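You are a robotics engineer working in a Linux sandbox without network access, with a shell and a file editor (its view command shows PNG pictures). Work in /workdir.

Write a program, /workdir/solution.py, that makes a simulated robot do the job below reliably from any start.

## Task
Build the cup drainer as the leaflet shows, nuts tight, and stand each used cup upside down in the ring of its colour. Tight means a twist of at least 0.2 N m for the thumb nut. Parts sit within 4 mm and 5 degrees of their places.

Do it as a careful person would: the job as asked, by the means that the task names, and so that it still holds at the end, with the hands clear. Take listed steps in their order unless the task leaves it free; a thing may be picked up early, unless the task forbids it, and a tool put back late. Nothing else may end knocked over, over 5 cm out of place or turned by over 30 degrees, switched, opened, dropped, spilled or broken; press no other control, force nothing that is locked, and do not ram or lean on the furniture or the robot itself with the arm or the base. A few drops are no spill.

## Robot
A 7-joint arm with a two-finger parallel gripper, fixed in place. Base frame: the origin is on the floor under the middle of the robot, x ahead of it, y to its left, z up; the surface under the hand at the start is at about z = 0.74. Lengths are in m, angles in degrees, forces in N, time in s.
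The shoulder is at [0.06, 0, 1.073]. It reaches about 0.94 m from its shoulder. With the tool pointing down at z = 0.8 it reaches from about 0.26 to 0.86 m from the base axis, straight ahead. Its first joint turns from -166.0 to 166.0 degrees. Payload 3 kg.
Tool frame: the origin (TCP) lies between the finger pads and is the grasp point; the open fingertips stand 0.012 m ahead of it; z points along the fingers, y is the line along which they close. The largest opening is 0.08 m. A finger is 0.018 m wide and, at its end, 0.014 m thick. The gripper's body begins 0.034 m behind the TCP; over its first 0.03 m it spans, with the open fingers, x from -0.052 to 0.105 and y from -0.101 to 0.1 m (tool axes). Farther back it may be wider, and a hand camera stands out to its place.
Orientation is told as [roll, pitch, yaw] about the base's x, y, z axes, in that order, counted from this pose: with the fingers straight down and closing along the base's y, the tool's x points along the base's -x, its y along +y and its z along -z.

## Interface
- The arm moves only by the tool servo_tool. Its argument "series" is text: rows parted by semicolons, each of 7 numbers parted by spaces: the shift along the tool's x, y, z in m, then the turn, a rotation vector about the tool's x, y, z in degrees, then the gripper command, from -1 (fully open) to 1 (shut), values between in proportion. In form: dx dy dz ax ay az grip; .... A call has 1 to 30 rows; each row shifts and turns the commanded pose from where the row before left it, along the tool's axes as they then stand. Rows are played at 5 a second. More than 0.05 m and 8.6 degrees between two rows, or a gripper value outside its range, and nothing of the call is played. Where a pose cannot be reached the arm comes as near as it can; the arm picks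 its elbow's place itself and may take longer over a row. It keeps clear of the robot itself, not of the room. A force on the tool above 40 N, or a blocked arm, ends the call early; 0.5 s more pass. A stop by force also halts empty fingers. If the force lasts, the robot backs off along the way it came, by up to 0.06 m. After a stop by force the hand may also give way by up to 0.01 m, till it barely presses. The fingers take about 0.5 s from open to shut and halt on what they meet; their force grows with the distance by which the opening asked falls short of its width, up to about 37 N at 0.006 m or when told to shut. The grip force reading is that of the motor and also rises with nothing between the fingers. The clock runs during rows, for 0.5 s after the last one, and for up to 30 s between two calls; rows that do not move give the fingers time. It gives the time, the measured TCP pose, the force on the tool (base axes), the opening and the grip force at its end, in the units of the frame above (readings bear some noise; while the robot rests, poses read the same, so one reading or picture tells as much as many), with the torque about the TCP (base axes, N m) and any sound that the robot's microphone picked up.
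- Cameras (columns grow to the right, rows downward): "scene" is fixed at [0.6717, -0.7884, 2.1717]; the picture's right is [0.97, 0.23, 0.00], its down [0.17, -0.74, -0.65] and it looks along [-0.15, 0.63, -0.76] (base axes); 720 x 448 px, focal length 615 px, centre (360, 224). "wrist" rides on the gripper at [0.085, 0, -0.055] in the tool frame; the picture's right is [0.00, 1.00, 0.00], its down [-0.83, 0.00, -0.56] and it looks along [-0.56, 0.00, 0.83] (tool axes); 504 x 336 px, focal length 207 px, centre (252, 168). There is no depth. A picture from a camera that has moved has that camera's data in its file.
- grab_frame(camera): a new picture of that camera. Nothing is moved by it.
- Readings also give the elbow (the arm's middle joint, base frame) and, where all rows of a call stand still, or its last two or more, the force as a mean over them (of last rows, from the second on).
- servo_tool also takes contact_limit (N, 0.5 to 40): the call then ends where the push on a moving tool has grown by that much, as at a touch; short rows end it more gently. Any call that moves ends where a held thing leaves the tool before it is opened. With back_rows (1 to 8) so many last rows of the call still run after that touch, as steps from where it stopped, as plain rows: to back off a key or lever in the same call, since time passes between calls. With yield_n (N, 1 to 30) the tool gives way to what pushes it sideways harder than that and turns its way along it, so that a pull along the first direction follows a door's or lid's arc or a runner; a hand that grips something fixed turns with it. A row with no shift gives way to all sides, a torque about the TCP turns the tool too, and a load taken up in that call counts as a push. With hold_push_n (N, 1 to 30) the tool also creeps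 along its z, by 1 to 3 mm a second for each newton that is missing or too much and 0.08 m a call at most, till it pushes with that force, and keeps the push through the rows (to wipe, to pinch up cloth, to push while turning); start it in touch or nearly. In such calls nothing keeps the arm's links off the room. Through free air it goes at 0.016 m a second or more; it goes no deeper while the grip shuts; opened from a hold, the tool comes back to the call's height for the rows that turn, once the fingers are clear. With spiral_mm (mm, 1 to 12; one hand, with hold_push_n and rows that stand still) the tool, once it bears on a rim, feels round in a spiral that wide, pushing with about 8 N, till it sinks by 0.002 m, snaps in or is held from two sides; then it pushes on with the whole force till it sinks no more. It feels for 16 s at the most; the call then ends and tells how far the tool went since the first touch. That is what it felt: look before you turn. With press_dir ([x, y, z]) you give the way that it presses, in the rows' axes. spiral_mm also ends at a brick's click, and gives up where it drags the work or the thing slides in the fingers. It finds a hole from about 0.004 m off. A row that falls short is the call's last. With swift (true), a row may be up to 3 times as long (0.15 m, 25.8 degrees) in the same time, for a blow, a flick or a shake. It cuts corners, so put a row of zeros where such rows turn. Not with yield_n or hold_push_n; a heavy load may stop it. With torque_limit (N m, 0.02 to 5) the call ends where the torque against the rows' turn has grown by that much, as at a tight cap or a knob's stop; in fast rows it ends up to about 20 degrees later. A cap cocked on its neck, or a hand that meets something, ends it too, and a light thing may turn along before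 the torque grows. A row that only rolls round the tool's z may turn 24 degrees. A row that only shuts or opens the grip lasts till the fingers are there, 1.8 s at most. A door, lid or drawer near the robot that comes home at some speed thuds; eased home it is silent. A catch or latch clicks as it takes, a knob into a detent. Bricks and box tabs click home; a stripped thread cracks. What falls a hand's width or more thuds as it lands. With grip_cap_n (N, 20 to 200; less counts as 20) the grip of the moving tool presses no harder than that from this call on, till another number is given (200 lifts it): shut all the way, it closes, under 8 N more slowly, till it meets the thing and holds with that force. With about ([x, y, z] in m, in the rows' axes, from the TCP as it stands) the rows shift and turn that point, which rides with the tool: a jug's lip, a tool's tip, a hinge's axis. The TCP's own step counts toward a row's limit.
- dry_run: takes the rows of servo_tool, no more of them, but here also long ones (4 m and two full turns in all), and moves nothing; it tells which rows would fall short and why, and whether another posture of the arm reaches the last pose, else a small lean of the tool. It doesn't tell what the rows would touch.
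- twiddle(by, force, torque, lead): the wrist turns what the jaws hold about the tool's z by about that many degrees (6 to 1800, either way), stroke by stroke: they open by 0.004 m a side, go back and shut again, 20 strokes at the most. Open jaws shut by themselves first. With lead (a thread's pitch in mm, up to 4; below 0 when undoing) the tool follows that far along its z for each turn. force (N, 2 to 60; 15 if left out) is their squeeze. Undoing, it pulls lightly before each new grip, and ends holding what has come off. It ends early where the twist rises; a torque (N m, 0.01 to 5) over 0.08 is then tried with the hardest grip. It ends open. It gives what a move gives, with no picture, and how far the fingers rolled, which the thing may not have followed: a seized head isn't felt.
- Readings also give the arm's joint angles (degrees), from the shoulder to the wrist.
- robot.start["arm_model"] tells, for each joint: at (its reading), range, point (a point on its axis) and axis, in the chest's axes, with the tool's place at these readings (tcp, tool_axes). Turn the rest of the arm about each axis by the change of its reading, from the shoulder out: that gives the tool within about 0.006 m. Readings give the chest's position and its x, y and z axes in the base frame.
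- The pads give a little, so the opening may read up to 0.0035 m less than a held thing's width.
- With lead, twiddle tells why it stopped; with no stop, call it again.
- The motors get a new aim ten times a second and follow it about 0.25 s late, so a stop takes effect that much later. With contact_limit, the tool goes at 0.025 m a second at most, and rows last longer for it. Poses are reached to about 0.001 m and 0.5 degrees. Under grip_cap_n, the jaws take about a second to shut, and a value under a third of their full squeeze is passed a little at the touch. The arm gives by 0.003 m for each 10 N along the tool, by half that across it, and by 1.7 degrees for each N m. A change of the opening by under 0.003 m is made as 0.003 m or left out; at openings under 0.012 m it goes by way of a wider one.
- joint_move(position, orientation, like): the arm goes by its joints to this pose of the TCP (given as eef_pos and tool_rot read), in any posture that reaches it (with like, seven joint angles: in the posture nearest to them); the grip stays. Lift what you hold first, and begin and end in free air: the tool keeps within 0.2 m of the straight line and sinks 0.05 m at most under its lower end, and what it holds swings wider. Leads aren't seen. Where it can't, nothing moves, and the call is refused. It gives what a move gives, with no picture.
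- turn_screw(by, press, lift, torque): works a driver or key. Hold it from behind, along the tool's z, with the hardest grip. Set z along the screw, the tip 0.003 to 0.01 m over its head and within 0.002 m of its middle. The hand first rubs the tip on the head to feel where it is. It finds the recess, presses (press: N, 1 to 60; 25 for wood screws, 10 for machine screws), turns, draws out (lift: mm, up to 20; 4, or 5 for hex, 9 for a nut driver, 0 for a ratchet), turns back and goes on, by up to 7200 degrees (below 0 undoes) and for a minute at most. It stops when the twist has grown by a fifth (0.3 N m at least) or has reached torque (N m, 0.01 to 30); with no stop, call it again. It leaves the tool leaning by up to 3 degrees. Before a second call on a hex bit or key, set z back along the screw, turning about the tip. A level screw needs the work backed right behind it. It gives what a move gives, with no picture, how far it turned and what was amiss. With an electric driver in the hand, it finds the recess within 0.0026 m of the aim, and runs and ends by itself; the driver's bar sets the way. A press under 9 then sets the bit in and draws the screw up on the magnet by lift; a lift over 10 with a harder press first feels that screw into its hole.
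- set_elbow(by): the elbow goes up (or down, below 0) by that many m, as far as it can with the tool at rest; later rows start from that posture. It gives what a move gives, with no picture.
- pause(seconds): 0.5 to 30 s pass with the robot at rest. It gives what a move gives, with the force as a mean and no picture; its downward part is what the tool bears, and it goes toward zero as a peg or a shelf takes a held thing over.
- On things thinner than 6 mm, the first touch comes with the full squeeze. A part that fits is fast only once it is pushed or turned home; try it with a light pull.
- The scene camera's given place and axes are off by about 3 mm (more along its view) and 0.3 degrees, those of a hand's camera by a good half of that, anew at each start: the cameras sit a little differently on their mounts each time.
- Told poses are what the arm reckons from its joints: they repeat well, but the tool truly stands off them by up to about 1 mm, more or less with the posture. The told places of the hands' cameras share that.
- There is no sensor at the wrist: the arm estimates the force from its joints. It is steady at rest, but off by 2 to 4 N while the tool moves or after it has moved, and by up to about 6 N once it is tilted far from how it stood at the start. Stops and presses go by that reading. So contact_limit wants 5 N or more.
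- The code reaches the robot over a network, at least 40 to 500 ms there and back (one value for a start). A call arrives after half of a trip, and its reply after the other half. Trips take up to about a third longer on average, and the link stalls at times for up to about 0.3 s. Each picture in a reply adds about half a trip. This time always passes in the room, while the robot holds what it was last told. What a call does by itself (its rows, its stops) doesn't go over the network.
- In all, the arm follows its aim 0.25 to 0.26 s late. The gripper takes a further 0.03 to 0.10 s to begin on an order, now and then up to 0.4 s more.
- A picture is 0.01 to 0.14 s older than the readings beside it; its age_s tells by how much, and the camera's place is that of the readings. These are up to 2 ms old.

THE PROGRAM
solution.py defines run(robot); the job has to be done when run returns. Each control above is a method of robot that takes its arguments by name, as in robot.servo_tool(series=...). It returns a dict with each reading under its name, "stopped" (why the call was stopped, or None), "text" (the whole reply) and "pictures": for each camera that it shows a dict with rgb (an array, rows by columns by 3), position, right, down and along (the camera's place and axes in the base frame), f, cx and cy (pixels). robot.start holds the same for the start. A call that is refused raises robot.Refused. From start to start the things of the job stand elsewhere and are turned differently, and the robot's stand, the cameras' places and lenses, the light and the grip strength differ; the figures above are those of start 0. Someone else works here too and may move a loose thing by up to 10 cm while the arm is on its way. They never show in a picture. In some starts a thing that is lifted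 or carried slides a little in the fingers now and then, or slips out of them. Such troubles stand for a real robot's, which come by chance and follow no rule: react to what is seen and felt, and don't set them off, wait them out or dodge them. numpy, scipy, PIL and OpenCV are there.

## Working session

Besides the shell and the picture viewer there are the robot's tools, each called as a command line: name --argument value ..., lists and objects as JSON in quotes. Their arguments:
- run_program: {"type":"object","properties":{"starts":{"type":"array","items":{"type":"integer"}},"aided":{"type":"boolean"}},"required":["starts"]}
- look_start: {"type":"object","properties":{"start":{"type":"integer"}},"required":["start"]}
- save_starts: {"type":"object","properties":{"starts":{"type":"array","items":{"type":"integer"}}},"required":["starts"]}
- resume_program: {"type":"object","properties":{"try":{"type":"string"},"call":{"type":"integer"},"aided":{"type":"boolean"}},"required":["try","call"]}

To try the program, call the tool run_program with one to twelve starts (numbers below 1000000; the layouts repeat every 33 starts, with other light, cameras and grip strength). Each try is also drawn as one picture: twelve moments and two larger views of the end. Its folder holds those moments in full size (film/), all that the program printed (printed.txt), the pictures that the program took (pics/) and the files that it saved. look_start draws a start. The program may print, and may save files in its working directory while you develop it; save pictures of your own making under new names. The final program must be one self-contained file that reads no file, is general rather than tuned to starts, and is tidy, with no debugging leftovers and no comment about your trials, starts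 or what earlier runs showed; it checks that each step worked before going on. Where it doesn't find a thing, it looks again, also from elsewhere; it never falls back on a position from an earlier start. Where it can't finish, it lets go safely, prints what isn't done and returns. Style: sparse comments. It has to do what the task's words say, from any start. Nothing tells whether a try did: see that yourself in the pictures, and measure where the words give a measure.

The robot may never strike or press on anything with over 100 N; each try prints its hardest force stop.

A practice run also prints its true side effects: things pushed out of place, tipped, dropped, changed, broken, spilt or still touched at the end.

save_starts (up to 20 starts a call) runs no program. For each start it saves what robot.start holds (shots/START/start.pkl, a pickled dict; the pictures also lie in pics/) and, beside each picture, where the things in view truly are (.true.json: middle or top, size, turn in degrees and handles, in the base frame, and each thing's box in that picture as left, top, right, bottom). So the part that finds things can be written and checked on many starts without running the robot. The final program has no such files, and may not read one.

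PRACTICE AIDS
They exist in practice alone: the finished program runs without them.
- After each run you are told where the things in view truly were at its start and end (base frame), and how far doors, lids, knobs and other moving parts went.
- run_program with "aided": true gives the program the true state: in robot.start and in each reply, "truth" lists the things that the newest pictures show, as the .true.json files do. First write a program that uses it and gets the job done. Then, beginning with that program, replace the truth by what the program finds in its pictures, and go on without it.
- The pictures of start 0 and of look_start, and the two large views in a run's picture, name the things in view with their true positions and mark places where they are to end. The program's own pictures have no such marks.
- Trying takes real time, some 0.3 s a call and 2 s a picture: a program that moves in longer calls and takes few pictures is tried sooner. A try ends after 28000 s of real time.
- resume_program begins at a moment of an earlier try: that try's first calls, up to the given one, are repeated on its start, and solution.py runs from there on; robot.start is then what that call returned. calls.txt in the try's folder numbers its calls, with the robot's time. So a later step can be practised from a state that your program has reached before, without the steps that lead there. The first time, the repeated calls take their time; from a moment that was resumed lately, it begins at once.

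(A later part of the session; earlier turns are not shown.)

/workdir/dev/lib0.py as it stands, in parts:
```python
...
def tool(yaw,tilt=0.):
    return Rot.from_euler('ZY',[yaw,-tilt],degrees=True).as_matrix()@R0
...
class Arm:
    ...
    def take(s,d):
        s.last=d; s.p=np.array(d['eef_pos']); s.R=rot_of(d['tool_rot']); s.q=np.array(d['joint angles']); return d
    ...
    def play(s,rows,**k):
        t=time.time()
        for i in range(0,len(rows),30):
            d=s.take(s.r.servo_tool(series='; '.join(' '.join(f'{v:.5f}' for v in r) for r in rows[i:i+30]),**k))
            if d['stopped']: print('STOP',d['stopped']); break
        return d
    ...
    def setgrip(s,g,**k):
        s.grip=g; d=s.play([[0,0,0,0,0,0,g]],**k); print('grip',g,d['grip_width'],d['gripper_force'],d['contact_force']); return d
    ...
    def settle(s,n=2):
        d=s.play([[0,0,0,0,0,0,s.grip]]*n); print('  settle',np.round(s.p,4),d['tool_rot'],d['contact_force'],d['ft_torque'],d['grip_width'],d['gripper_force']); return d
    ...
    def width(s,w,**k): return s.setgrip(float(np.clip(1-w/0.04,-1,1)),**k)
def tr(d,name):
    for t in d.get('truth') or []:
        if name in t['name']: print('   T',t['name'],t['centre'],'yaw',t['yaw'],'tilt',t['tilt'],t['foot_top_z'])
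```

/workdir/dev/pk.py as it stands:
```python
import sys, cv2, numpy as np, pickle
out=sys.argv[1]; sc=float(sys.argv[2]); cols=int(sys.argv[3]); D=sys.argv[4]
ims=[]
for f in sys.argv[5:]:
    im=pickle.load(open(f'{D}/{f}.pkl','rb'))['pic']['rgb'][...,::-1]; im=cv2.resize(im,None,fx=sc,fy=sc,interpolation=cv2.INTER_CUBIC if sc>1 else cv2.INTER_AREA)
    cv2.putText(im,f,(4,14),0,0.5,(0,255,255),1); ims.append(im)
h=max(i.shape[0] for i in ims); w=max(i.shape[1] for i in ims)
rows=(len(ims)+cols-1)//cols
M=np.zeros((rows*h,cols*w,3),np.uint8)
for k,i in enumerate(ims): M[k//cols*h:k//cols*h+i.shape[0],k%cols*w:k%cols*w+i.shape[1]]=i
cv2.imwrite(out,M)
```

View /workdir/view/m.png

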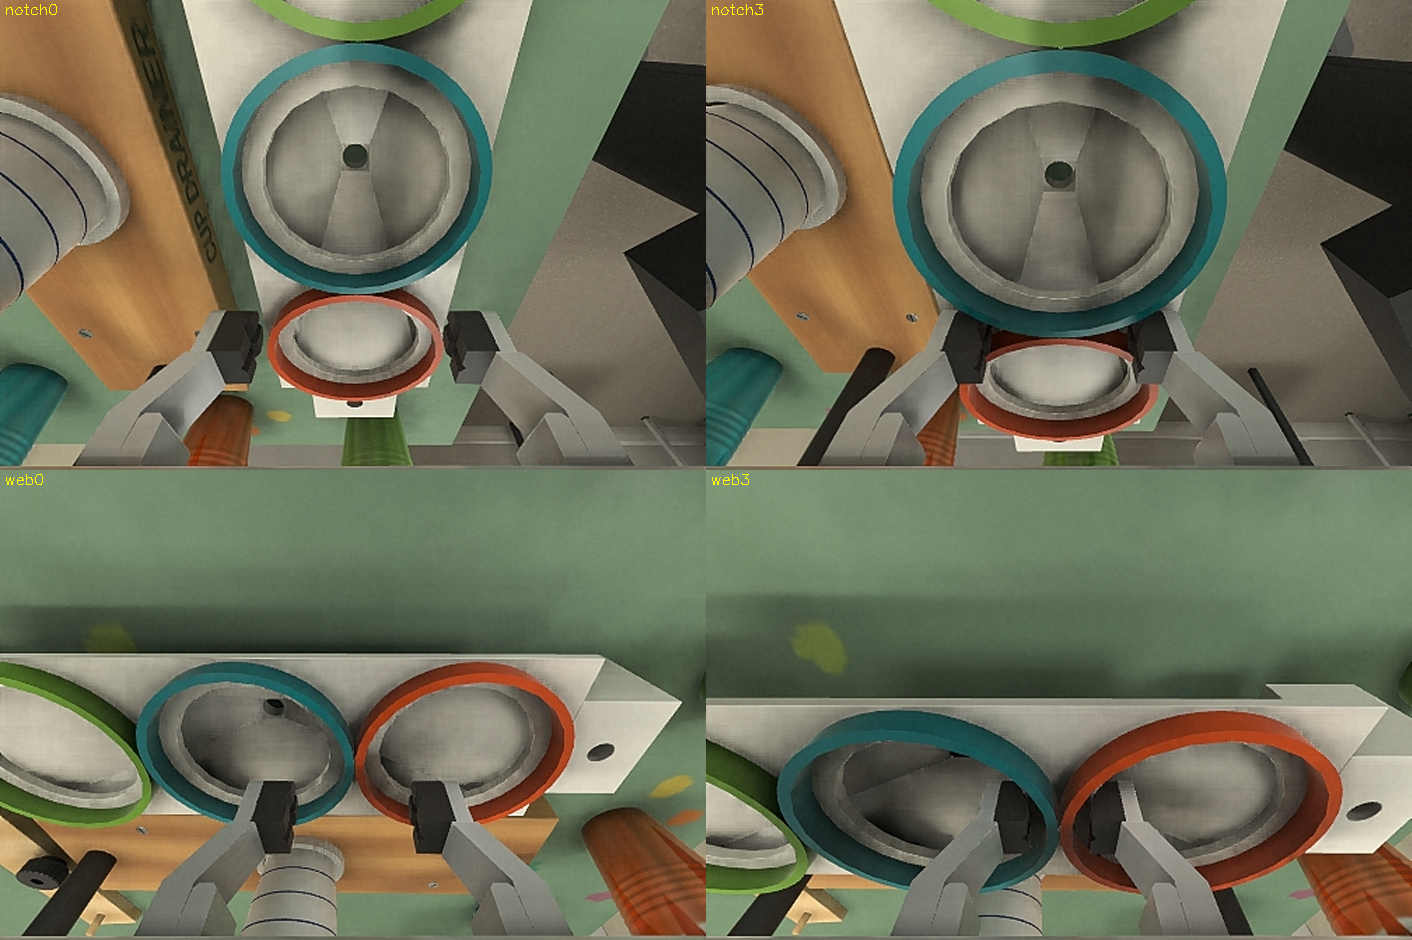

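```bash
cd /workdir; cat >> dev/lib0.py <<'E'
class Arm2(Arm):
    def __init__(s,robot):
        super().__init__(robot); s.cp=s.p.copy(); s.cR=s.R.copy()
    def rows(s,p,R,step=0.04,astep=7.):
        p=np.array(p,float)
        rv=Rot.from_matrix(s.cR.T@R).as_rotvec()
        n=int(max(1,np.ceil(np.linalg.norm(p-s.cp)/step),np.ceil(np.degrees(np.linalg.norm(rv))/astep)))
        out=[];Rc=s.cR
        for i in range(n):
            out.append([*(Rc.T@(p-s.cp)/n),*np.degrees(rv/n),s.grip]); Rc=Rc@Rot.from_rotvec(rv/n).as_matrix()
        return out
    def go(s,p,R=None,step=0.04,astep=7.,quiet=False,still=0,**k):
        R=s.cR if R is None else R; p=np.array(p,float)
        d=s.play(s.rows(p,R,step,astep)+[[0,0,0,0,0,0,s.grip]]*still,**k)
        if d['stopped']:
            v=p-s.cp; s.cp=s.cp+v*np.clip((s.p-s.cp)@v/(v@v+1e-12),0,1)
        else: s.cp=p
        s.cR=R
        if not quiet: print('go',np.round(p,4),'err',np.round((s.p-p)*1000,1),np.round(Rot.from_matrix(s.R@R.T).as_rotvec(degrees=True),1),'F',d['contact_force'],d['ft_torque'],'w',d['grip_width'],'t',d['time_s'])
        return d
    def jm(s,p,R,like=None):
        d=super().jm(p,R,like); s.cp=np.array(p,float); s.cR=R; return d
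    def sync(s): s.cp=s.p.copy(); s.cR=s.R.copy()
    def exact(s,p,R,n=3,gain=1.):
        p=np.array(p,float); s.go(p,R,0.03,6,True,1); log=[]
        for i in range(n+1):
            e=p-s.p; w=Rot.from_matrix(R@s.R.T).as_rotvec()
            log.append((round(np.linalg.norm(e)*1000,1),round(np.degrees(np.linalg.norm(w)),2)))
            if i==n or np.linalg.norm(e)<0.0003 and np.linalg.norm(w)<0.002: break
            s.go(s.cp+e*gain,Rot.from_rotvec(w*gain).as_matrix()@s.cR,quiet=True,still=1)
        print('exact',np.round(p,4),[(float(a),float(b)) for a,b in log],'err',np.round((s.p-p)*1000,1),np.round(Rot.from_matrix(s.R@R.T).as_rotvec(degrees=True),1))
    def see(s,name,what):
        d=s.r.grab_frame(camera='wrist'); pickle.dump({'pic':dict(d['pictures']['wrist']),'p':s.p,'R':s.R,'truth':d.get('truth')},open(name+'.pkl','wb')); tr(d,what)
B=np.array([0.4812,0.3964,0]); A=np.radians(-45.06); U=np.array([np.cos(A),np.sin(A),0]); Z=np.array([0,0,1.]); N=np.cross(Z,U)
E
cat dev/lib0.py > solution.py; cat >> solution.py <<'E'
def run(robot):
    a=Arm2(robot); a.grip=0.25
    H=np.array([0.3977,0.3048,0]); ha=np.radians(-44.15); hu=np.array([np.cos(ha),np.sin(ha),0])
    g=H-hu*0.041; yaw=135.85
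    a.jm(g+Z*0.98,tool(yaw),like=[48,-8,0,143,0,45,-88]); a.width(0.066); a.exact(g+Z*0.7955,tool(yaw),6)
    a.setgrip(1.); a.settle(); a.see('h0','hopper')
    a.go(g+Z*0.97); t=B-U*0.041; R=tool(134.94)
    z0=0.7955+0.893-0.74
    for i,off in enumerate((N*0.003,N*0.002,-N*0.002,U*0.002,-U*0.002,N*0)):
        print('offset',off)
        a.exact(t+off+Z*(z0+0.003),R,4,0.7 if i%2 else 1.); a.see(f'o{i}a','hopper')
        a.go(a.cp-Z*0.008,step=0.002,contact_limit=5,still=2); a.see(f'o{i}b','hopper')
        if i<5: a.go(a.cp+Z*0.012)
    a.go(a.cp-Z*0.06,contact_limit=6); a.settle(); a.width(0.066); a.go(a.cp+Z*0.12); a.see('end','hopper')
E
```

```text
(no output)
```

resume_program --try "006_start3" --call 68 --aided true

```text
start 3: the program ran to its end; ended at 160 s after 71 calls; force stops 0; side effects: none; picture: runs/008_start3/film.png
truly, at the start (base frame, m): catch beaker middle [0.632, 0.442, 0.775], turned -157.0 degrees; drain hopper middle [0.397, 0.304, 0.765], turned -44.0 degrees; spacer tube middle [0.532, 0.165, 0.777], turned -55.0 degrees; spacer tube middle [0.684, 0.186, 0.777], turned 48.0 degrees; used orange cup middle [0.308, 0.548, 0.78], turned -140.0 degrees; used teal cup middle [0.442, 0.617, 0.78], turned -94.0 degrees; used green cup middle [0.214, 0.458, 0.78], turned 122.0 degrees; thumb nut middle [0.639, 0.274, 0.757], turned 152.0 degrees; thumb nut middle [0.591, 0.135, 0.747], turned -44.0 degrees
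truly, at the end (base frame, m): catch beaker middle [0.48, 0.396, 0.795], turned -157.0 degrees; drain hopper middle [0.481, 0.396, 0.86], turned -45.0 degrees; spacer tube middle [0.581, 0.296, 0.797], turned -11.0 degrees; spacer tube middle [0.38, 0.496, 0.797], turned 90.0 degrees; used orange cup middle [0.308, 0.548, 0.78], turned -140.0 degrees; used teal cup middle [0.442, 0.617, 0.78], turned -94.0 degrees; used green cup middle [0.214, 0.458, 0.78], turned 122.0 degrees; thumb nut middle [0.639, 0.274, 0.757], turned 152.0 degrees; thumb nut middle [0.591, 0.135, 0.747], turned -44.0 degrees; drainer leaflet middle [0.701, 0.618, 0.873], turned -44.0 degrees; peg board middle [0.67, 0.278, 0.753], turned -38.0 degrees
truly, parts that move: red mailer left inner wall turns from 90 (shut) to 0 (open) degrees: 0 at the start, 0 to 0 on the way, 0 at the end; red mailer left wall top turns from 90 (shut) to 0 (open) degrees: 0 at the start, 0 to 0 on the way, 0 at the end; red mailer left outer wall turns from 90 (shut) to 0 (open) degrees: -0 at the start, -0 to -0 on the way, -0 at the end
   T drain hopper [0.481, 0.396, 0.86] yaw -45.0 tilt 0 [0.835, 0.885]
go [0.4505 0.4243 0.944 ] err [ 0.3 -0.1 -0.8] [-0.2 -0.1 -0.2] F [1.7, 0.8, 1.0] [0.03, 0.2, -0.01] w 0.0 t 126.4
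   T drain hopper [0.481, 0.396, 0.86] yaw -45.0 tilt 0 [0.835, 0.885]
go [0.4505 0.4243 0.956 ] err [ 0.2 -0.3 -1.1] [-0.2 -0.1 -0.2] F [2.0, 0.3, 0.4] [0.09, 0.26, 0.04] w 0.0 t 127.5
offset [ 0.00141273 -0.00141569  0.        ]
exact [0.4537 0.424  0.9515] [(0.8, 0.26), (0.8, 0.26), (1.2, 0.19), (1.2, 0.19), (0.6, 0.26)] err [-0.4 -0.2  0.5] [ 0.1 -0.2 -0.1]
   T drain hopper [0.481, 0.396, 0.86] yaw -45.0 tilt 0 [0.835, 0.885]
go [0.4534 0.4244 0.9443] err [-0.  -0.8 -0.7] [-0.1 -0.  -0.3] F [0.2, 1.4, -0.6] [0.02, 0.22, -0.11] w 0.0 t 135.3
   T drain hopper [0.481, 0.396, 0.86] yaw -45.0 tilt 0 [0.835, 0.885]
go [0.4534 0.4244 0.9563] err [ 0.1 -0.6 -0.5] [-0.1 -0.  -0.3] F [-1.3, 1.6, 0.2] [-0.09, -0.01, 0.0] w 0.0 t 136.4
offset [-0.00141273  0.00141569 -0.        ]
exact [0.4508 0.4268 0.9515] [(1.0, 0.26), (0.0, 0.26), (0.1, 0.26), (0.3, 0.19), (0.3, 0.19)] err [ 0.3 -0.  -0.2] [ 0.1 -0.1  0.2]
   T drain hopper [0.481, 0.396, 0.86] yaw -45.0 tilt 0 [0.835, 0.885]
go [0.4504 0.4267 0.9447] err [ 0.1 -0.3 -0.6] [ 0.1  0.1 -0.1] F [0.4, 1.4, 2.0] [-0.09, 0.12, -0.07] w 0.0 t 144.1
   T drain hopper [0.481, 0.396, 0.86] yaw -45.0 tilt 0 [0.835, 0.885]
go [0.4504 0.4267 0.9567] err [-0.  -0.5 -1.3] [ 0.1  0.1 -0.1] F [0.7, 2.1, 1.1] [-0.04, 0.19, 0.12] w 0.0 t 145.2
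offset [ 0.  0. -0.]
exact [0.4522 0.4254 0.9515] [(0.8, 0.35), (0.8, 0.35), (0.9, 0.48), (0.8, 0.19), (0.8, 0.19)] err [-0.6  0.5  0. ] [ 0.1 -0.1  0.2]
   T drain hopper [0.481, 0.396, 0.86] yaw -45.0 tilt 0 [0.835, 0.885]
go [0.4519 0.4263 0.9445] err [ 0.2 -0.6 -1. ] [ 0.1  0.1 -0.1] F [3.2, 1.4, 1.3] [-0.1, 0.4, 0.09] w 0.0 t 152.9
   T drain hopper [0.481, 0.396, 0.86] yaw -45.0 tilt 0 [0.835, 0.885]
STOP stopped in row 2: the force on the tool changed by as much as was asked; the commanded pose now lies on the row's line, as far along as the tool got
go [0.4519 0.4263 0.8845] err [ 0.8  0.4 13. ] [-0.   0.1 -0.1] F [1.7, 1.0, 2.4] [-0.25, 0.23, -0.05] w 0.0 t 156.2
  settle [0.4526 0.4267 0.8975] [-0.1, 0.1, 135.1] [1.7, 1.0, 1.4] [-0.23, 0.23, -0.04] 0.0 29.4
grip -0.6500000000000001 0.0663 0.1 [0.6, 1.1, 0.9]
go [0.4519 0.4263 1.0175] err [ 0.3 -0.4  0.3] [ 0.2  0.  -0.1] F [0.7, 1.4, 1.2] [-0.05, 0.21, -0.13] w 0.0663 t 159.9
   T drain hopper [0.481, 0.396, 0.86] yaw -45.0 tilt 0 [0.835, 0.885]
```

```bash
cd /workdir; cat $(ls -d runs/* | tail -1)/printed.txt | cut -c1-190
```

```text
jm [0.3683 0.3334 0.98  ] err [ 0.2 -0.9 -0.1] 0.27 t 86.3 q [ 46.6  -8.6   0.5 143.2   0.4  45.3 -88.9] None
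grip -0.6500000000000001 0.0657 0.1 [2.5, 0.2, 1.1]
exact [0.3683 0.3334 0.7955] [(0.9, 0.25), (0.8, 0.5), (0.6, 0.27), (0.8, 0.27), (1.1, 0.39), (0.6, 0.42), (0.8, 0.39)] err [ 0.6  0.2 -0.5] [-0.4 -0.1 -0.2]
grip 1.0 0.0495 43.3 [0.1, -0.9, 1.7]
  settle [0.3687 0.3335 0.7953] [0.1, 0.2, 135.7] [0.7, -0.3, 1.2] [0.16, 0.22, -0.16] 0.0495 43.0
   T drain hopper [0.397, 0.305, 0.765] yaw -44.0 tilt 0 [0.74, 0.79]
go [0.3683 0.3334 0.97  ] err [ 0.  -0.1 -0.5] [-0.1  0.2 -0.1] F [2.0, 0.4, -0.5] [0.16, 0.36, 0.05] w 0.0495 t 100.7
offset [ 0.00212354  0.0021191  -0.        ]
exact [0.4544 0.4275 0.9515] [(1.0, 0.2), (0.7, 0.28), (0.4, 0.33), (0.4, 0.43), (0.7, 0.42)] err [ 0.6  0.3 -0.2] [-0.1 -0.2  0.4]
   T drain hopper [0.484, 0.399, 0.921] yaw -45.0 tilt 0 [0.896, 0.946]
STOP stopped in row 5: the force on the tool changed by as much as was asked; the commanded pose now lies on the row's line, as far along as the tool got
go [0.4545 0.4279 0.9436] err [ 0.5 -0.2  4.1] [-0.2 -0.1  0.1] F [-0.4, 2.7, -0.6] [-0.2, -0.06, 0.0] w 0.0495 t 108.9
   T drain hopper [0.484, 0.399, 0.918] yaw -45.0 tilt 0 [0.892, 0.943]
go [0.4545 0.4279 0.9597] err [ 0.1 -0.1 -0.7] [-0.1 -0.   0.1] F [-0.1, 2.7, -0.9] [-0.11, 0.31, 0.02] w 0.0495 t 110.0
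offset [ 0.00141569  0.00141273 -0.        ]
exact [0.4537 0.4268 0.9515] [(0.6, 0.24), (0.5, 0.24), (0.6, 0.41), (0.3, 0.28), (0.5, 0.28)] err [ 0.1 -0.2 -0.4] [ 0.   0.1 -0.2]
   T drain hopper [0.482, 0.398, 0.921] yaw -45.0 tilt 0 [0.894, 0.947]
go [0.453  0.4271 0.9438] err [ 0.2 -0.8  0.4] [-0.   0.4  0. ] F [1.0, -0.1, 1.8] [0.05, 0.4, 0.03] w 0.0495 t 117.9
   T drain hopper [0.481, 0.398, 0.914] yaw -45.0 tilt 1 [0.887, 0.94]
go [0.453  0.4271 0.9558] err [-0.  -0.6 -1. ] [-0.1  0.2 -0.1] F [2.2, 1.1, -1.3] [0.02, 0.48, -0.02] w 0.0495 t 119.0
offset [-0.00141569 -0.00141273  0.        ]
STOP stopped in row 2: the held thing left the tool; the commanded pose is now the measured one
exact [0.4508 0.424  0.9515] [(0.7, 0.26), (0.8, 0.26), (0.6, 0.28), (0.7, 0.28), (0.7, 0.43)] err [-0.   0.6  0.4] [ 0.1 -0.4 -0.2]
   T drain hopper [0.481, 0.396, 0.86] yaw -45.0 tilt 0 [0.835, 0.885]
go [0.4505 0.4243 0.944 ] err [ 0.3 -0.1 -0.8] [-0.2 -0.1 -0.2] F [1.7, 0.8, 1.0] [0.03, 0.2, -0.01] w 0.0 t 126.4
   T drain hopper [0.481, 0.396, 0.86] yaw -45.0 tilt 0 [0.835, 0.885]
go [0.4505 0.4243 0.956 ] err [ 0.2 -0.3 -1.1] [-0.2 -0.1 -0.2] F [2.0, 0.3, 0.4] [0.09, 0.26, 0.04] w 0.0 t 127.5
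offset [ 0.00141273 -0.00141569  0.        ]
exact [0.4537 0.424  0.9515] [(0.8, 0.26), (0.8, 0.26), (1.2, 0.19), (1.2, 0.19), (0.6, 0.26)] err [-0.4 -0.2  0.5] [ 0.1 -0.2 -0.1]
   T drain hopper [0.481, 0.396, 0.86] yaw -45.0 tilt 0 [0.835, 0.885]
go [0.4534 0.4244 0.9443] err [-0.  -0.8 -0.7] [-0.1 -0.  -0.3] F [0.2, 1.4, -0.6] [0.02, 0.22, -0.11] w 0.0 t 135.3
   T drain hopper [0.481, 0.396, 0.86] yaw -45.0 tilt 0 [0.835, 0.885]
go [0.4534 0.4244 0.9563] err [ 0.1 -0.6 -0.5] [-0.1 -0.  -0.3] F [-1.3, 1.6, 0.2] [-0.09, -0.01, 0.0] w 0.0 t 136.4
offset [-0.00141273  0.00141569 -0.        ]
exact [0.4508 0.4268 0.9515] [(1.0, 0.26), (0.0, 0.26), (0.1, 0.26), (0.3, 0.19), (0.3, 0.19)] err [ 0.3 -0.  -0.2] [ 0.1 -0.1  0.2]
   T drain hopper [0.481, 0.396, 0.86] yaw -45.0 tilt 0 [0.835, 0.885]
go [0.4504 0.4267 0.9447] err [ 0.1 -0.3 -0.6] [ 0.1  0.1 -0.1] F [0.4, 1.4, 2.0] [-0.09, 0.12, -0.07] w 0.0 t 144.1
   T drain hopper [0.481, 0.396, 0.86] yaw -45.0 tilt 0 [0.835, 0.885]
go [0.4504 0.4267 0.9567] err [-0.  -0.5 -1.3] [ 0.1  0.1 -0.1] F [0.7, 2.1, 1.1] [-0.04, 0.19, 0.12] w 0.0 t 145.2
offset [ 0.  0. -0.]
exact [0.4522 0.4254 0.9515] [(0.8, 0.35), (0.8, 0.35), (0.9, 0.48), (0.8, 0.19), (0.8, 0.19)] err [-0.6  0.5  0. ] [ 0.1 -0.1  0.2]
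   T drain hopper [0.481, 0.396, 0.86] yaw -45.0 tilt 0 [0.835, 0.885]
go [0.4519 0.4263 0.9445] err [ 0.2 -0.6 -1. ] [ 0.1  0.1 -0.1] F [3.2, 1.4, 1.3] [-0.1, 0.4, 0.09] w 0.0 t 152.9
   T drain hopper [0.481, 0.396, 0.86] yaw -45.0 tilt 0 [0.835, 0.885]
STOP stopped in row 2: the force on the tool changed by as much as was asked; the commanded pose now lies on the row's line, as far along as the tool got
go [0.4519 0.4263 0.8845] err [ 0.8  0.4 13. ] [-0.   0.1 -0.1] F [1.7, 1.0, 2.4] [-0.25, 0.23, -0.05] w 0.0 t 156.2
  settle [0.4526 0.4267 0.8975] [-0.1, 0.1, 135.1] [1.7, 1.0, 1.4] [-0.23, 0.23, -0.04] 0.0 29.4
grip -0.6500000000000001 0.0663 0.1 [0.6, 1.1, 0.9]
go [0.4519 0.4263 1.0175] err [ 0.3 -0.4  0.3] [ 0.2  0.  -0.1] F [0.7, 1.4, 1.2] [-0.05, 0.21, -0.13] w 0.0663 t 159.9
   T drain hopper [0.481, 0.396, 0.86] yaw -45.0 tilt 0 [0.835, 0.885]
```

```bash
cd /workdir; cat dev/lib0.py > solution.py; cat >> solution.py <<'E'
def run(robot):
    a=Arm2(robot); a.grip=0.25
    H=np.array([0.3977,0.3048,0]); ha=np.radians(-44.15); hu=np.array([np.cos(ha),np.sin(ha),0])
    g=H-hu*0.041; yaw=45.85; zg=0.783
    a.jm(g+Z*0.98,tool(yaw),like=[48,-8,0,143,0,45,0]); a.width(0.032); a.exact(g+Z*0.80,tool(yaw),1); a.go(g+Z*zg,contact_limit=5)
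    a.setgrip(1.); a.settle(); a.see('h0','hopper')
    a.go(g+Z*0.97); t=B-U*0.041; R=tool(44.94)
    z0=zg+0.893-0.74
    for i,(off,dy) in enumerate(((N*0.0015,0),(-N*0.0015,0),(U*0.0015,0),(-U*0.0015,0),(N*0.003,0),(N*0.002,0.8),(N*0.002,-0.8),(N*0,0))):
        print('offset',off@U,off@N,dy)
        a.exact(t+off+Z*(z0+0.003),tool(44.94+dy),1); a.see(f'o{i}a','hopper')
        a.go(a.cp-Z*0.007,step=0.002,contact_limit=5,still=2); a.see(f'o{i}b','hopper')
        if i<7: a.go(a.cp+Z*0.012)
    a.go(a.cp-Z*0.06,contact_limit=6); a.settle(); a.width(0.032); a.go(a.cp+Z*0.12); a.see('end','hopper')
    n=np.array([0.591,0.1352,0])
    a.go(n+Z*1.0,tool(10)); a.width(0.042); a.exact(n+Z*0.775,tool(10),1); a.see('n0','nut'); a.go(n+Z*0.7605); a.setgrip(1.); a.see('n1','nut')
    a.go(n+Z*0.96); r=B+U*0.142; a.go(r+Z*0.96,tool(45)); a.exact(r+Z*0.918,tool(45),3); a.see('n2','nut')
E
```

```text
(no output)
```

resume_program --try "006_start3" --call 68 --aided true

```text
start 3: the program ran to its end; ended at 162 s after 76 calls; force stops 0; side effects: drainer nut is still touched; picture: runs/009_start3/film.png
truly, at the start (base frame, m): catch beaker middle [0.632, 0.442, 0.775], turned -157.0 degrees; drain hopper middle [0.397, 0.304, 0.765], turned -44.0 degrees; spacer tube middle [0.532, 0.165, 0.777], turned -55.0 degrees; spacer tube middle [0.684, 0.186, 0.777], turned 48.0 degrees; used orange cup middle [0.308, 0.548, 0.78], turned -140.0 degrees; used teal cup middle [0.442, 0.617, 0.78], turned -94.0 degrees; used green cup middle [0.214, 0.458, 0.78], turned 122.0 degrees; thumb nut middle [0.639, 0.274, 0.757], turned 152.0 degrees; thumb nut middle [0.591, 0.135, 0.747], turned -44.0 degrees
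truly, at the end (base frame, m): catch beaker middle [0.48, 0.396, 0.795], turned -157.0 degrees; drain hopper middle [0.48, 0.397, 0.86], turned -45.0 degrees; spacer tube middle [0.581, 0.296, 0.797], turned -11.0 degrees; spacer tube middle [0.38, 0.496, 0.797], turned 90.0 degrees; used orange cup middle [0.308, 0.548, 0.78], turned -140.0 degrees; used teal cup middle [0.442, 0.617, 0.78], turned -94.0 degrees; used green cup middle [0.214, 0.458, 0.78], turned 122.0 degrees; thumb nut middle [0.639, 0.274, 0.757], turned 152.0 degrees; thumb nut middle [0.582, 0.297, 0.905], turned -11.0 degrees; peg board middle [0.67, 0.278, 0.753], turned -38.0 degrees; red mailer left inner wall middle [0.666, 0.105, 0.741], turned to 0.0 degrees (shut 90.0, open 0.0); red mailer left wall top middle [0.689, 0.082, 0.741], turned to 0.0 degrees (shut 90.0, open 0.0); red mailer left back ear middle [0.778, 0.113, 0.741], turned to 0.0 degrees (shut 90.0, open 0.0); red mailer left outer wall middle [0.712, 0.059, 0.741], turned to -0.0 degrees (shut 90.0, open 0.0); red mailer left lid wing middle [0.847, 0.166, 0.741], turned to 0.0 degrees (shut 90.0, open 0.0); drainer leaflet middle [0.701, 0.618, 0.873], turned -44.0 degrees
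truly, parts that move: red mailer left inner wall turns from 90 (shut) to 0 (open) degrees: 0 at the start, 0 to 0 on the way, 0 at the end; red mailer left wall top turns from 90 (shut) to 0 (open) degrees: 0 at the start, 0 to 0 on the way, 0 at the end; red mailer left outer wall turns from 90 (shut) to 0 (open) degrees: -0 at the start, -0 to -0 on the way, -0 at the end; red mailer left back ear turns from 90 (shut) to 0 (open) degrees: 0 at the start, 0 to 0 on the way, 0 at the end; red mailer left lid wing turns from 90 (shut) to 0 (open) degrees: 0 at the start, 0 to 0 on the way, 0 at the end; red mailer lid turns from 90 (shut) to 0 (open) degrees: -0 at the start, -0 to -0 on the way, -0 at the end; red mailer left front ear turns from 90 (shut) to 0 (open) degrees: -0 at the start, -0 to -0 on the way, -0 at the end
 -46.0 tilt 0 [0.895, 0.947]
go [0.4535 0.4268 0.9334] err [-0.  -0.1 -1.1] [0.1 0.3 0.1] F [0.6, 1.5, 0.2] [-0.04, 0.41, 0.22] w 0.0195 t 131.8
   T drain hopper [0.481, 0.397, 0.914] yaw -46.0 tilt 1 [0.887, 0.941]
go [0.4535 0.4268 0.9454] err [-0.4  0.1 -1.3] [-0.1  0.  -0.2] F [1.0, 0.7, -0.1] [0.25, 0.18, -0.09] w 0.0195 t 133.0
offset 0.0 0.0 0
exact [0.4522 0.4254 0.939 ] [(1.2, 0.04), (0.3, 0.04)] err [-0.2 -0.1  0.2] [ 0.  0. -0.]
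   T drain hopper [0.48, 0.396, 0.921] yaw -45.0 tilt 1 [0.894, 0.948]
go [0.4525 0.4254 0.9332] err [-0.5  0.3 -1.8] [ 0.   0.  -0.1] F [0.9, 1.3, -1.3] [0.14, 0.19, -0.08] w 0.0195 t 137.3
   T drain hopper [0.48, 0.396, 0.913] yaw -45.0 tilt 1 [0.886, 0.94]
STOP stopped in row 2: the force on the tool changed by as much as was asked; the commanded pose now lies on the row's line, as far along as the tool got
go [0.4525 0.4254 0.8732] err [0.1 0.6 4.6] [-0.1 -0.3 -0.1] F [2.5, 1.9, -0.5] [-0.09, 0.42, -0.12] w 0.0195 t 140.8
  settle [0.4527 0.426  0.8781] [-0.3, -0.1, 44.9] [2.5, 1.9, -0.5] [-0.09, 0.42, -0.12] 0.0195 42.8
grip 0.19999999999999996 0.0324 0.0 [2.4, 1.5, 1.4]
go [0.4525 0.4254 0.9978] err [-0.5 -0.  -0.4] [-0.1  0.  -0.1] F [2.1, 1.3, -0.1] [-0.14, 0.34, -0.06] w 0.0324 t 144.2
   T drain hopper [0.48, 0.397, 0.86] yaw -45.0 tilt 0 [0.835, 0.885]
go [0.591  0.1352 1.    ] err [ 0.1 -0.2  0.2] [ 0.3  0.1 -0. ] F [1.4, 1.3, 1.8] [0.01, 0.27, -0.03] w 0.0324 t 146.9
grip -0.050000000000000044 0.0423 0.0 [1.6, 1.2, 1.3]
exact [0.591  0.1352 0.775 ] [(0.5, 0.1), (0.5, 0.0)] err [-0.4  0.2 -0.2] [0. 0. 0.]
   T thumb nut [0.639, 0.274, 0.757] yaw 152.0 tilt 0 [0.75, 0.765]
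   T thumb nut [0.591, 0.135, 0.747] yaw -44.0 tilt 0 [0.74, 0.755]
go [0.591  0.1352 0.7605] err [0.1 0.3 0.5] [ 0.   0.  -0.1] F [2.1, 0.4, 0.1] [0.03, 0.22, 0.12] w 0.0423 t 152.4
grip 1.0 0.027 42.9 [1.7, 0.6, -0.2]
   T thumb nut [0.639, 0.274, 0.757] yaw 152.0 tilt 0 [0.75, 0.765]
   T thumb nut [0.591, 0.137, 0.748] yaw -45.0 tilt 2 [0.74, 0.756]
go [0.591  0.1352 0.96  ] err [-0.8 -0.2 -0.2] [ 0.   0.  -0.2] F [0.8, 0.8, 0.2] [-0.15, 0.11, -0.16] w 0.027 t 155.9
go [0.5815 0.2959 0.96  ] err [-0.   0.  -0.8] [ 0.   0.1 -0.2] F [1.3, -1.2, 0.2] [0.25, 0.22, -0.06] w 0.027 t 157.6
exact [0.5815 0.2959 0.918 ] [(0.2, 0.22), (0.2, 0.22), (0.2, 0.32), (0.3, 0.49)] err [-0.   0.3 -0.1] [-0.4 -0.1 -0.2]
   T thumb nut [0.639, 0.274, 0.757] yaw 152.0 tilt 0 [0.75, 0.765]
   T thumb nut [0.582, 0.297, 0.905] yaw -11.0 tilt 1 [0.898, 0.913]
```

```bash
cd /workdir; D=$(ls -d runs/* | tail -1); head -42 $D/printed.txt | cut -c1-170 | grep -v ^exact; tail -1 $D/calls.txt;  python3 dev/pk.py view/m.png 1.0 3 $D o7a o7b end n0 n1 n2
```

```text
jm [0.3683 0.3334 0.98  ] err [ 0.2 -0.6  0. ] 0.35 t 84.9 q [ 46.4  -8.6   0.8 143.2   0.6  45.4   1. ] None
grip 0.19999999999999996 0.0327 0.1 [1.2, 0.0, 0.7]
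go [0.3683 0.3334 0.783 ] err [0.3 0.1 0.1] [-0.1  0.1 -0.1] F [0.9, 1.2, 2.2] [-0.13, 0.16, 0.02] w 0.0327 t 90.3
grip 1.0 0.0195 43.4 [0.4, 0.8, 2.2]
  settle [0.3684 0.3334 0.7828] [-0.2, 0.2, 45.8] [0.2, 0.6, 2.7] [0.37, 0.42, 0.08] 0.0195 43.1
   T drain hopper [0.397, 0.304, 0.765] yaw -44.0 tilt 0 [0.74, 0.79]
go [0.3683 0.3334 0.97  ] err [-0.1  0.  -0.8] [-0.1  0.3 -0.1] F [1.0, 0.5, -1.5] [0.17, 0.16, -0.08] w 0.0195 t 94.4
offset -8.399750492059974e-21 0.0015 0
   T drain hopper [0.482, 0.398, 0.921] yaw -45.0 tilt 0 [0.896, 0.947]
go [0.4537 0.4265 0.9322] err [-0.1  0.3 -0.1] [ 0.2  0.1 -0.2] F [0.7, -0.2, 0.5] [0.12, 0.39, -0.06] w 0.0195 t 99.5
   T drain hopper [0.481, 0.398, 0.914] yaw -45.0 tilt 0 [0.888, 0.94]
go [0.4537 0.4265 0.9442] err [-0.3  0.3 -0.7] [ 0.1 -0.1 -0.3] F [1.2, 1.7, 0.1] [-0.06, 0.27, -0.06] w 0.0195 t 100.6
offset 8.399750492059974e-21 -0.0015 0
   T drain hopper [0.479, 0.395, 0.921] yaw -45.0 tilt 0 [0.895, 0.947]
go [0.451  0.4241 0.9319] err [ 0.2  0.6 -0.5] [-0.  0.  0.] F [2.0, -0.3, -0.1] [0.34, 0.38, -0.09] w 0.0195 t 104.9
   T drain hopper [0.479, 0.396, 0.913] yaw -45.0 tilt 0 [0.887, 0.94]
go [0.451  0.4241 0.9439] err [-0.4  0.3 -0.9] [-0.1 -0.   0.1] F [2.3, -1.3, -0.9] [0.23, 0.45, 0.01] w 0.0195 t 106.0
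offset 0.0014999999999999998 4.189866864274032e-20 0
   T drain hopper [0.481, 0.395, 0.921] yaw -45.0 tilt 1 [0.895, 0.947]
go [0.453  0.4244 0.9323] err [ 0.3  0.1 -0.3] [ 0.3 -0.1  0. ] F [1.4, 0.6, -0.5] [0.07, 0.23, -0.01] w 0.0195 t 110.3
   T drain hopper [0.481, 0.395, 0.914] yaw -45.0 tilt 1 [0.888, 0.94]
go [0.453  0.4244 0.9443] err [-0.3 -0.1 -0.3] [ 0.3 -0.1  0. ] F [1.7, 1.0, -0.1] [0.11, 0.29, -0.05] w 0.0195 t 111.4
offset -0.0014999999999999998 -4.189866864274032e-20 0
   T drain hopper [0.479, 0.397, 0.921] yaw -45.0 tilt 0 [0.895, 0.947]
go [0.4515 0.4268 0.9325] err [ 0.2 -0.1 -0. ] [-0.1 -0.3 -0.1] F [2.3, -0.3, 2.1] [-0.02, 0.04, -0.02] w 0.0195 t 115.7
   T drain hopper [0.48, 0.397, 0.915] yaw -45.0 tilt 0 [0.889, 0.94]
go [0.4515 0.4268 0.9445] err [-1.   0.  -1.2] [-0.  -0.1  0. ] F [1.8, 1.3, -0.1] [0.03, 0.36, -0.11] w 0.0195 t 116.8
offset -1.6799500984119948e-20 0.003 0
   T drain hopper [0.482, 0.398, 0.921] yaw -45.0 tilt 0 [0.895, 0.947]
go [0.4549 0.4272 0.9331] err [-0.4 -0.3 -0.7] [0.1 0.1 0. ] F [0.3, -0.5, -0.5] [-0.09, 0.36, 0.04] w 0.0195 t 121.1
   T drain hopper [0.482, 0.398, 0.914] yaw -45.0 tilt 1 [0.887, 0.941]
go [0.4549 0.4272 0.9451] err [-1.  -0.2 -1.4] [ 0.1 -0.2  0. ] F [0.4, 1.5, -1.2] [0.05, 0.24, 0.03] w 0.0195 t 122.2
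offset -3.2316537595813315e-20 0.002 0.8
   T drain hopper [0.482, 0.398, 0.921] yaw -44.0 tilt 0 [0.895, 0.947]
go [0.4542 0.4268 0.9332] err [-0.  -0.6 -0.8] [-0.5 -0.2 -0.3] F [-0.1, 0.5, 0.4] [-0.28, -0.01, -0.18] w 0.0195 t 126.5
144 162.3 s grab_frame
```

View /workdir/view/m.png

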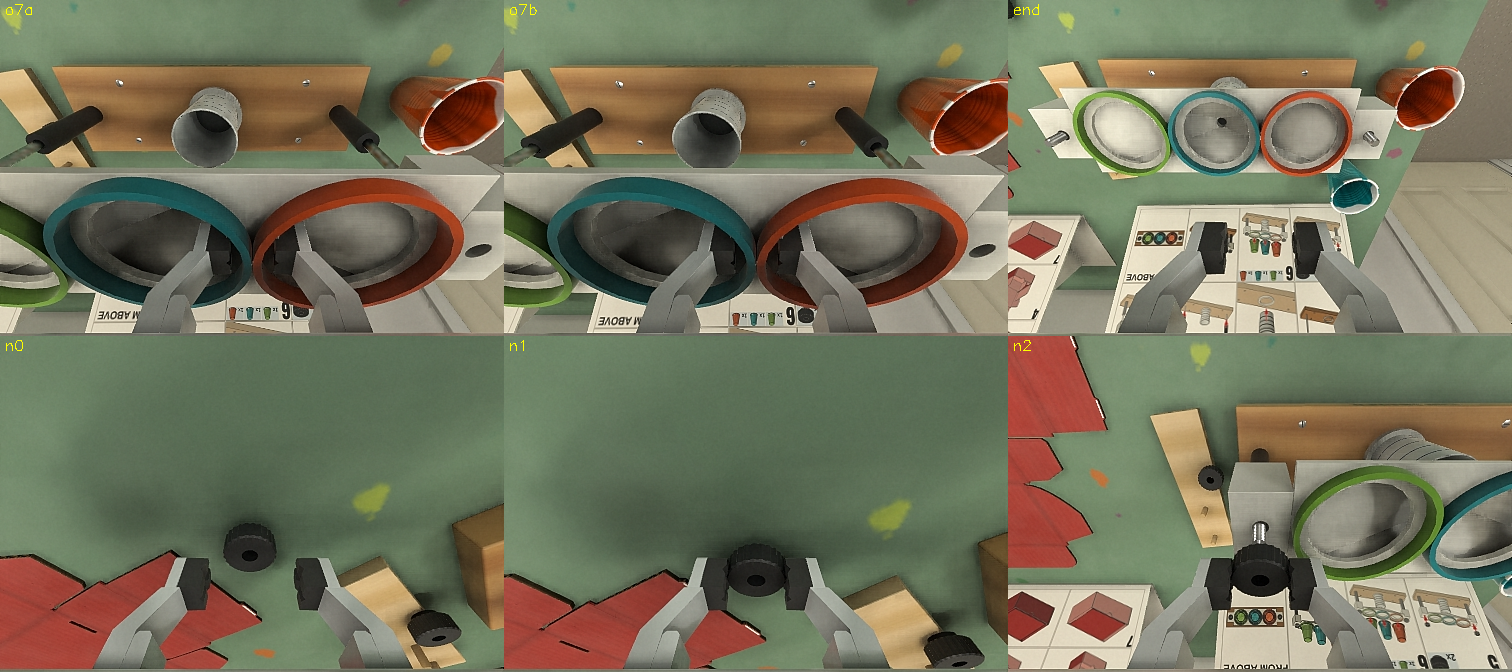

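```bash
cd /workdir; cat dev/lib0.py > solution.py; cat >> solution.py <<'E'
def brief(d): print(' | '.join(l for l in d['text'].split('\n') if not l.startswith(('chest','elbow','joint angles'))))
def run(robot):
    a=Arm2(robot); a.grip=1.
    a.go(a.cp-Z*0.012,contact_limit=5,step=0.003); a.settle(); a.see('a','nut')
    for i in range(3):
        d=a.play([[0,0,0,0,0,20,1]]*3,hold_push_n=4); brief(d); a.see(f'b{i}','nut')
        if i==0:
            pass
        a.width(0.036); a.play([[0,0,0,0,0,-20,a.grip]]*3); a.setgrip(1.)
    for i in range(3):
        d=a.take(robot.twiddle(by=360,lead=1.25,torque=0.35)); brief(d); a.see(f'c{i}','nut')
E
```

```text
(no output)
```

resume_program --try "009_start3" --call 144 --aided true

```text
start 3: the program ran to its end; ended at 271 s after 24 calls; force stops 0; side effects: none; picture: runs/010_start3/film.png
truly, at the start (base frame, m): catch beaker middle [0.632, 0.442, 0.775], turned -157.0 degrees; drain hopper middle [0.397, 0.304, 0.765], turned -44.0 degrees; spacer tube middle [0.532, 0.165, 0.777], turned -55.0 degrees; spacer tube middle [0.684, 0.186, 0.777], turned 48.0 degrees; used orange cup middle [0.308, 0.548, 0.78], turned -140.0 degrees; used teal cup middle [0.442, 0.617, 0.78], turned -94.0 degrees; used green cup middle [0.214, 0.458, 0.78], turned 122.0 degrees; thumb nut middle [0.639, 0.274, 0.757], turned 152.0 degrees; thumb nut middle [0.591, 0.135, 0.747], turned -44.0 degrees
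truly, at the end (base frame, m): catch beaker middle [0.48, 0.396, 0.795], turned -157.0 degrees; drain hopper middle [0.48, 0.397, 0.86], turned -45.0 degrees; spacer tube middle [0.581, 0.296, 0.797], turned -11.0 degrees; spacer tube middle [0.38, 0.496, 0.797], turned 90.0 degrees; used orange cup middle [0.308, 0.548, 0.78], turned -140.0 degrees; used teal cup middle [0.442, 0.617, 0.78], turned -94.0 degrees; used green cup middle [0.214, 0.458, 0.78], turned 122.0 degrees; thumb nut middle [0.639, 0.274, 0.757], turned 152.0 degrees; thumb nut middle [0.581, 0.296, 0.888], turned 165.0 degrees; peg board middle [0.67, 0.278, 0.753], turned -38.0 degrees; red mailer left inner wall middle [0.666, 0.105, 0.741], turned to 0.0 degrees (shut 90.0, open 0.0); red mailer left wall top middle [0.689, 0.082, 0.741], turned to 0.0 degrees (shut 90.0, open 0.0); red mailer left back ear middle [0.778, 0.113, 0.741], turned to 0.0 degrees (shut 90.0, open 0.0); red mailer left outer wall middle [0.712, 0.059, 0.741], turned to -0.0 degrees (shut 90.0, open 0.0); red mailer left lid wing middle [0.847, 0.166, 0.741], turned to 0.0 degrees (shut 90.0, open 0.0); drainer leaflet middle [0.701, 0.618, 0.873], turned -44.0 degrees
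truly, parts that move: red mailer left inner wall turns from 90 (shut) to 0 (open) degrees: 0 at the start, 0 to 0 on the way, 0 at the end; red mailer left wall top turns from 90 (shut) to 0 (open) degrees: 0 at the start, 0 to 0 on the way, 0 at the end; red mailer left outer wall turns from 90 (shut) to 0 (open) degrees: -0 at the start, -0 to -0 on the way, -0 at the end; red mailer left back ear turns from 90 (shut) to 0 (open) degrees: 0 at the start, 0 to 0 on the way, 0 at the end; red mailer left lid wing turns from 90 (shut) to 0 (open) degrees: 0 at the start, 0 to 0 on the way, 0 at the end; red mailer lid turns from 90 (shut) to 0 (open) degrees: -0 at the start, -0 to -0 on the way, -0 at the end
] | ft_torque: [0.01, 0.34, 0.1] | grip_width: 0.027 | gripper_force: 43.0 | joints allow a turn about the tool's z of: [110.0, -290.0]
   T thumb nut [0.639, 0.274, 0.757] yaw 152.0 tilt 0 [0.75, 0.765]
   T thumb nut [0.581, 0.296, 0.897] yaw -71.0 tilt 2 [0.889, 0.905]
grip 0.10000000000000009 0.036 0.0 [2.0, 1.6, 1.6]
grip 1.0 0.0267 43.0 [3.1, -1.6, 0.9]
time_s: 172.0 | eef_pos: [0.5818, 0.2952, 0.91] | tool_rot: [-0.4, -0.3, -15.1] | contact_force: [1.6, -4.1, 4.5] | ft_torque: [0.05, 0.27, -0.06] | grip_width: 0.0267 | gripper_force: 42.9 | joints allow a turn about the tool's z of: [110.0, -290.0]
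   T thumb nut [0.639, 0.274, 0.757] yaw 152.0 tilt 0 [0.75, 0.765]
   T thumb nut [0.581, 0.296, 0.892] yaw -131.0 tilt 0 [0.884, 0.899]
grip 0.10000000000000009 0.0366 0.1 [1.7, -0.4, 0.4]
grip 1.0 0.0267 43.2 [2.4, -0.2, 1.9]
time_s: 178.1 | eef_pos: [0.5818, 0.2951, 0.9077] | tool_rot: [-0.5, -0.2, -15.2] | contact_force: [2.5, -0.7, 2.8] | ft_torque: [-0.16, 0.38, 0.03] | grip_width: 0.0267 | gripper_force: 42.8 | joints allow a turn about the tool's z of: [110.0, -290.0]
   T thumb nut [0.639, 0.274, 0.757] yaw 152.0 tilt 0 [0.75, 0.765]
   T thumb nut [0.581, 0.296, 0.891] yaw 169.0 tilt 0 [0.884, 0.899]
grip 0.10000000000000009 0.0366 0.1 [2.2, 2.6, 0.8]
grip 1.0 0.0267 43.0 [2.0, -1.2, 1.3]
time_s: 210.9 | eef_pos: [0.5816, 0.2952, 0.9058] | tool_rot: [-0.6, 0.2, 44.3] | contact_force: [2.0, 0.3, 2.5] | mean force: [1.96, 0.42, 2.63] | ft_torque: [0.05, 0.29, 0.06] | grip_width: 0.0417 | gripper_force: 0.0 | fingers rolled: 360.0 | strokes: 4
   T thumb nut [0.639, 0.274, 0.757] yaw 152.0 tilt 0 [0.75, 0.765]
   T thumb nut [0.581, 0.296, 0.89] yaw 166.0 tilt 0 [0.883, 0.898]
time_s: 241.0 | eef_pos: [0.5813, 0.2952, 0.905] | tool_rot: [-1.2, 0.2, 44.2] | contact_force: [1.7, 0.7, -0.2] | mean force: [1.75, 1.0, -0.02] | ft_torque: [0.01, 0.27, 0.03] | grip_width: 0.042 | gripper_force: 0.1 | fingers rolled: 360.0 | strokes: 4
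   T thumb nut [0.639, 0.274, 0.757] yaw 152.0 tilt 0 [0.75, 0.765]
   T thumb nut [0.581, 0.296, 0.889] yaw 165.0 tilt 0 [0.881, 0.896]
time_s: 271.1 | eef_pos: [0.5815, 0.2953, 0.9042] | tool_rot: [-1.4, 0.8, 44.3] | contact_force: [1.1, 0.4, 2.7] | mean force: [0.99, 0.53, 2.81] | ft_torque: [0.09, 0.17, 0.13] | grip_width: 0.042 | gripper_force: 0.0 | fingers rolled: 360.0 | strokes: 4
   T thumb nut [0.639, 0.274, 0.757] yaw 152.0 tilt 0 [0.75, 0.765]
   T thumb nut [0.581, 0.296, 0.888] yaw 165.0 tilt 0 [0.88, 0.895]
```

```bash
cd /workdir; D=$(ls -d runs/* | tail -1); grep -v '0.639, 0.274' $D/printed.txt | head -24 | cut -c1-420 ; tail -1 $D/calls.txt;  python3 dev/pk.py view/m.png 1.0 3 $D a b0 b2 c0 c1 c2
```

```text
STOP stopped in row 5: the force on the tool changed by as much as was asked; the commanded pose now lies on the row's line, as far along as the tool got
go [0.5816 0.2961 0.906 ] err [ 0.  -0.5  5.8] [-0.1  0.1  0. ] F [1.4, 1.3, 1.2] [0.02, 0.23, 0.16] w 0.027 t 164.1
  settle [0.5817 0.2957 0.9118] [-0.3, 0.3, 44.8] [1.3, 1.3, 1.1] [0.01, 0.23, 0.16] 0.027 42.8
   T thumb nut [0.582, 0.297, 0.899] yaw -11.0 tilt 2 [0.891, 0.908]
time_s: 166.8 | eef_pos: [0.581, 0.2958, 0.9098] | tool_rot: [-0.1, -0.2, -15.3] | contact_force: [2.3, 1.1, 1.6] | ft_torque: [0.01, 0.34, 0.1] | grip_width: 0.027 | gripper_force: 43.0 | joints allow a turn about the tool's z of: [110.0, -290.0]
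   T thumb nut [0.581, 0.296, 0.897] yaw -71.0 tilt 2 [0.889, 0.905]
grip 0.10000000000000009 0.036 0.0 [2.0, 1.6, 1.6]
grip 1.0 0.0267 43.0 [3.1, -1.6, 0.9]
time_s: 172.0 | eef_pos: [0.5818, 0.2952, 0.91] | tool_rot: [-0.4, -0.3, -15.1] | contact_force: [1.6, -4.1, 4.5] | ft_torque: [0.05, 0.27, -0.06] | grip_width: 0.0267 | gripper_force: 42.9 | joints allow a turn about the tool's z of: [110.0, -290.0]
   T thumb nut [0.581, 0.296, 0.892] yaw -131.0 tilt 0 [0.884, 0.899]
grip 0.10000000000000009 0.0366 0.1 [1.7, -0.4, 0.4]
grip 1.0 0.0267 43.2 [2.4, -0.2, 1.9]
time_s: 178.1 | eef_pos: [0.5818, 0.2951, 0.9077] | tool_rot: [-0.5, -0.2, -15.2] | contact_force: [2.5, -0.7, 2.8] | ft_torque: [-0.16, 0.38, 0.03] | grip_width: 0.0267 | gripper_force: 42.8 | joints allow a turn about the tool's z of: [110.0, -290.0]
   T thumb nut [0.581, 0.296, 0.891] yaw 169.0 tilt 0 [0.884, 0.899]
grip 0.10000000000000009 0.0366 0.1 [2.2, 2.6, 0.8]
grip 1.0 0.0267 43.0 [2.0, -1.2, 1.3]
time_s: 210.9 | eef_pos: [0.5816, 0.2952, 0.9058] | tool_rot: [-0.6, 0.2, 44.3] | contact_force: [2.0, 0.3, 2.5] | mean force: [1.96, 0.42, 2.63] | ft_torque: [0.05, 0.29, 0.06] | grip_width: 0.0417 | gripper_force: 0.0 | fingers rolled: 360.0 | strokes: 4
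   T thumb nut [0.581, 0.296, 0.89] yaw 166.0 tilt 0 [0.883, 0.898]
time_s: 241.0 | eef_pos: [0.5813, 0.2952, 0.905] | tool_rot: [-1.2, 0.2, 44.2] | contact_force: [1.7, 0.7, -0.2] | mean force: [1.75, 1.0, -0.02] | ft_torque: [0.01, 0.27, 0.03] | grip_width: 0.042 | gripper_force: 0.1 | fingers rolled: 360.0 | strokes: 4
   T thumb nut [0.581, 0.296, 0.889] yaw 165.0 tilt 0 [0.881, 0.896]
time_s: 271.1 | eef_pos: [0.5815, 0.2953, 0.9042] | tool_rot: [-1.4, 0.8, 44.3] | contact_force: [1.1, 0.4, 2.7] | mean force: [0.99, 0.53, 2.81] | ft_torque: [0.09, 0.17, 0.13] | grip_width: 0.042 | gripper_force: 0.0 | fingers rolled: 360.0 | strokes: 4
   T thumb nut [0.581, 0.296, 0.888] yaw 165.0 tilt 0 [0.88, 0.895]
168 271.3 s grab_frame
```

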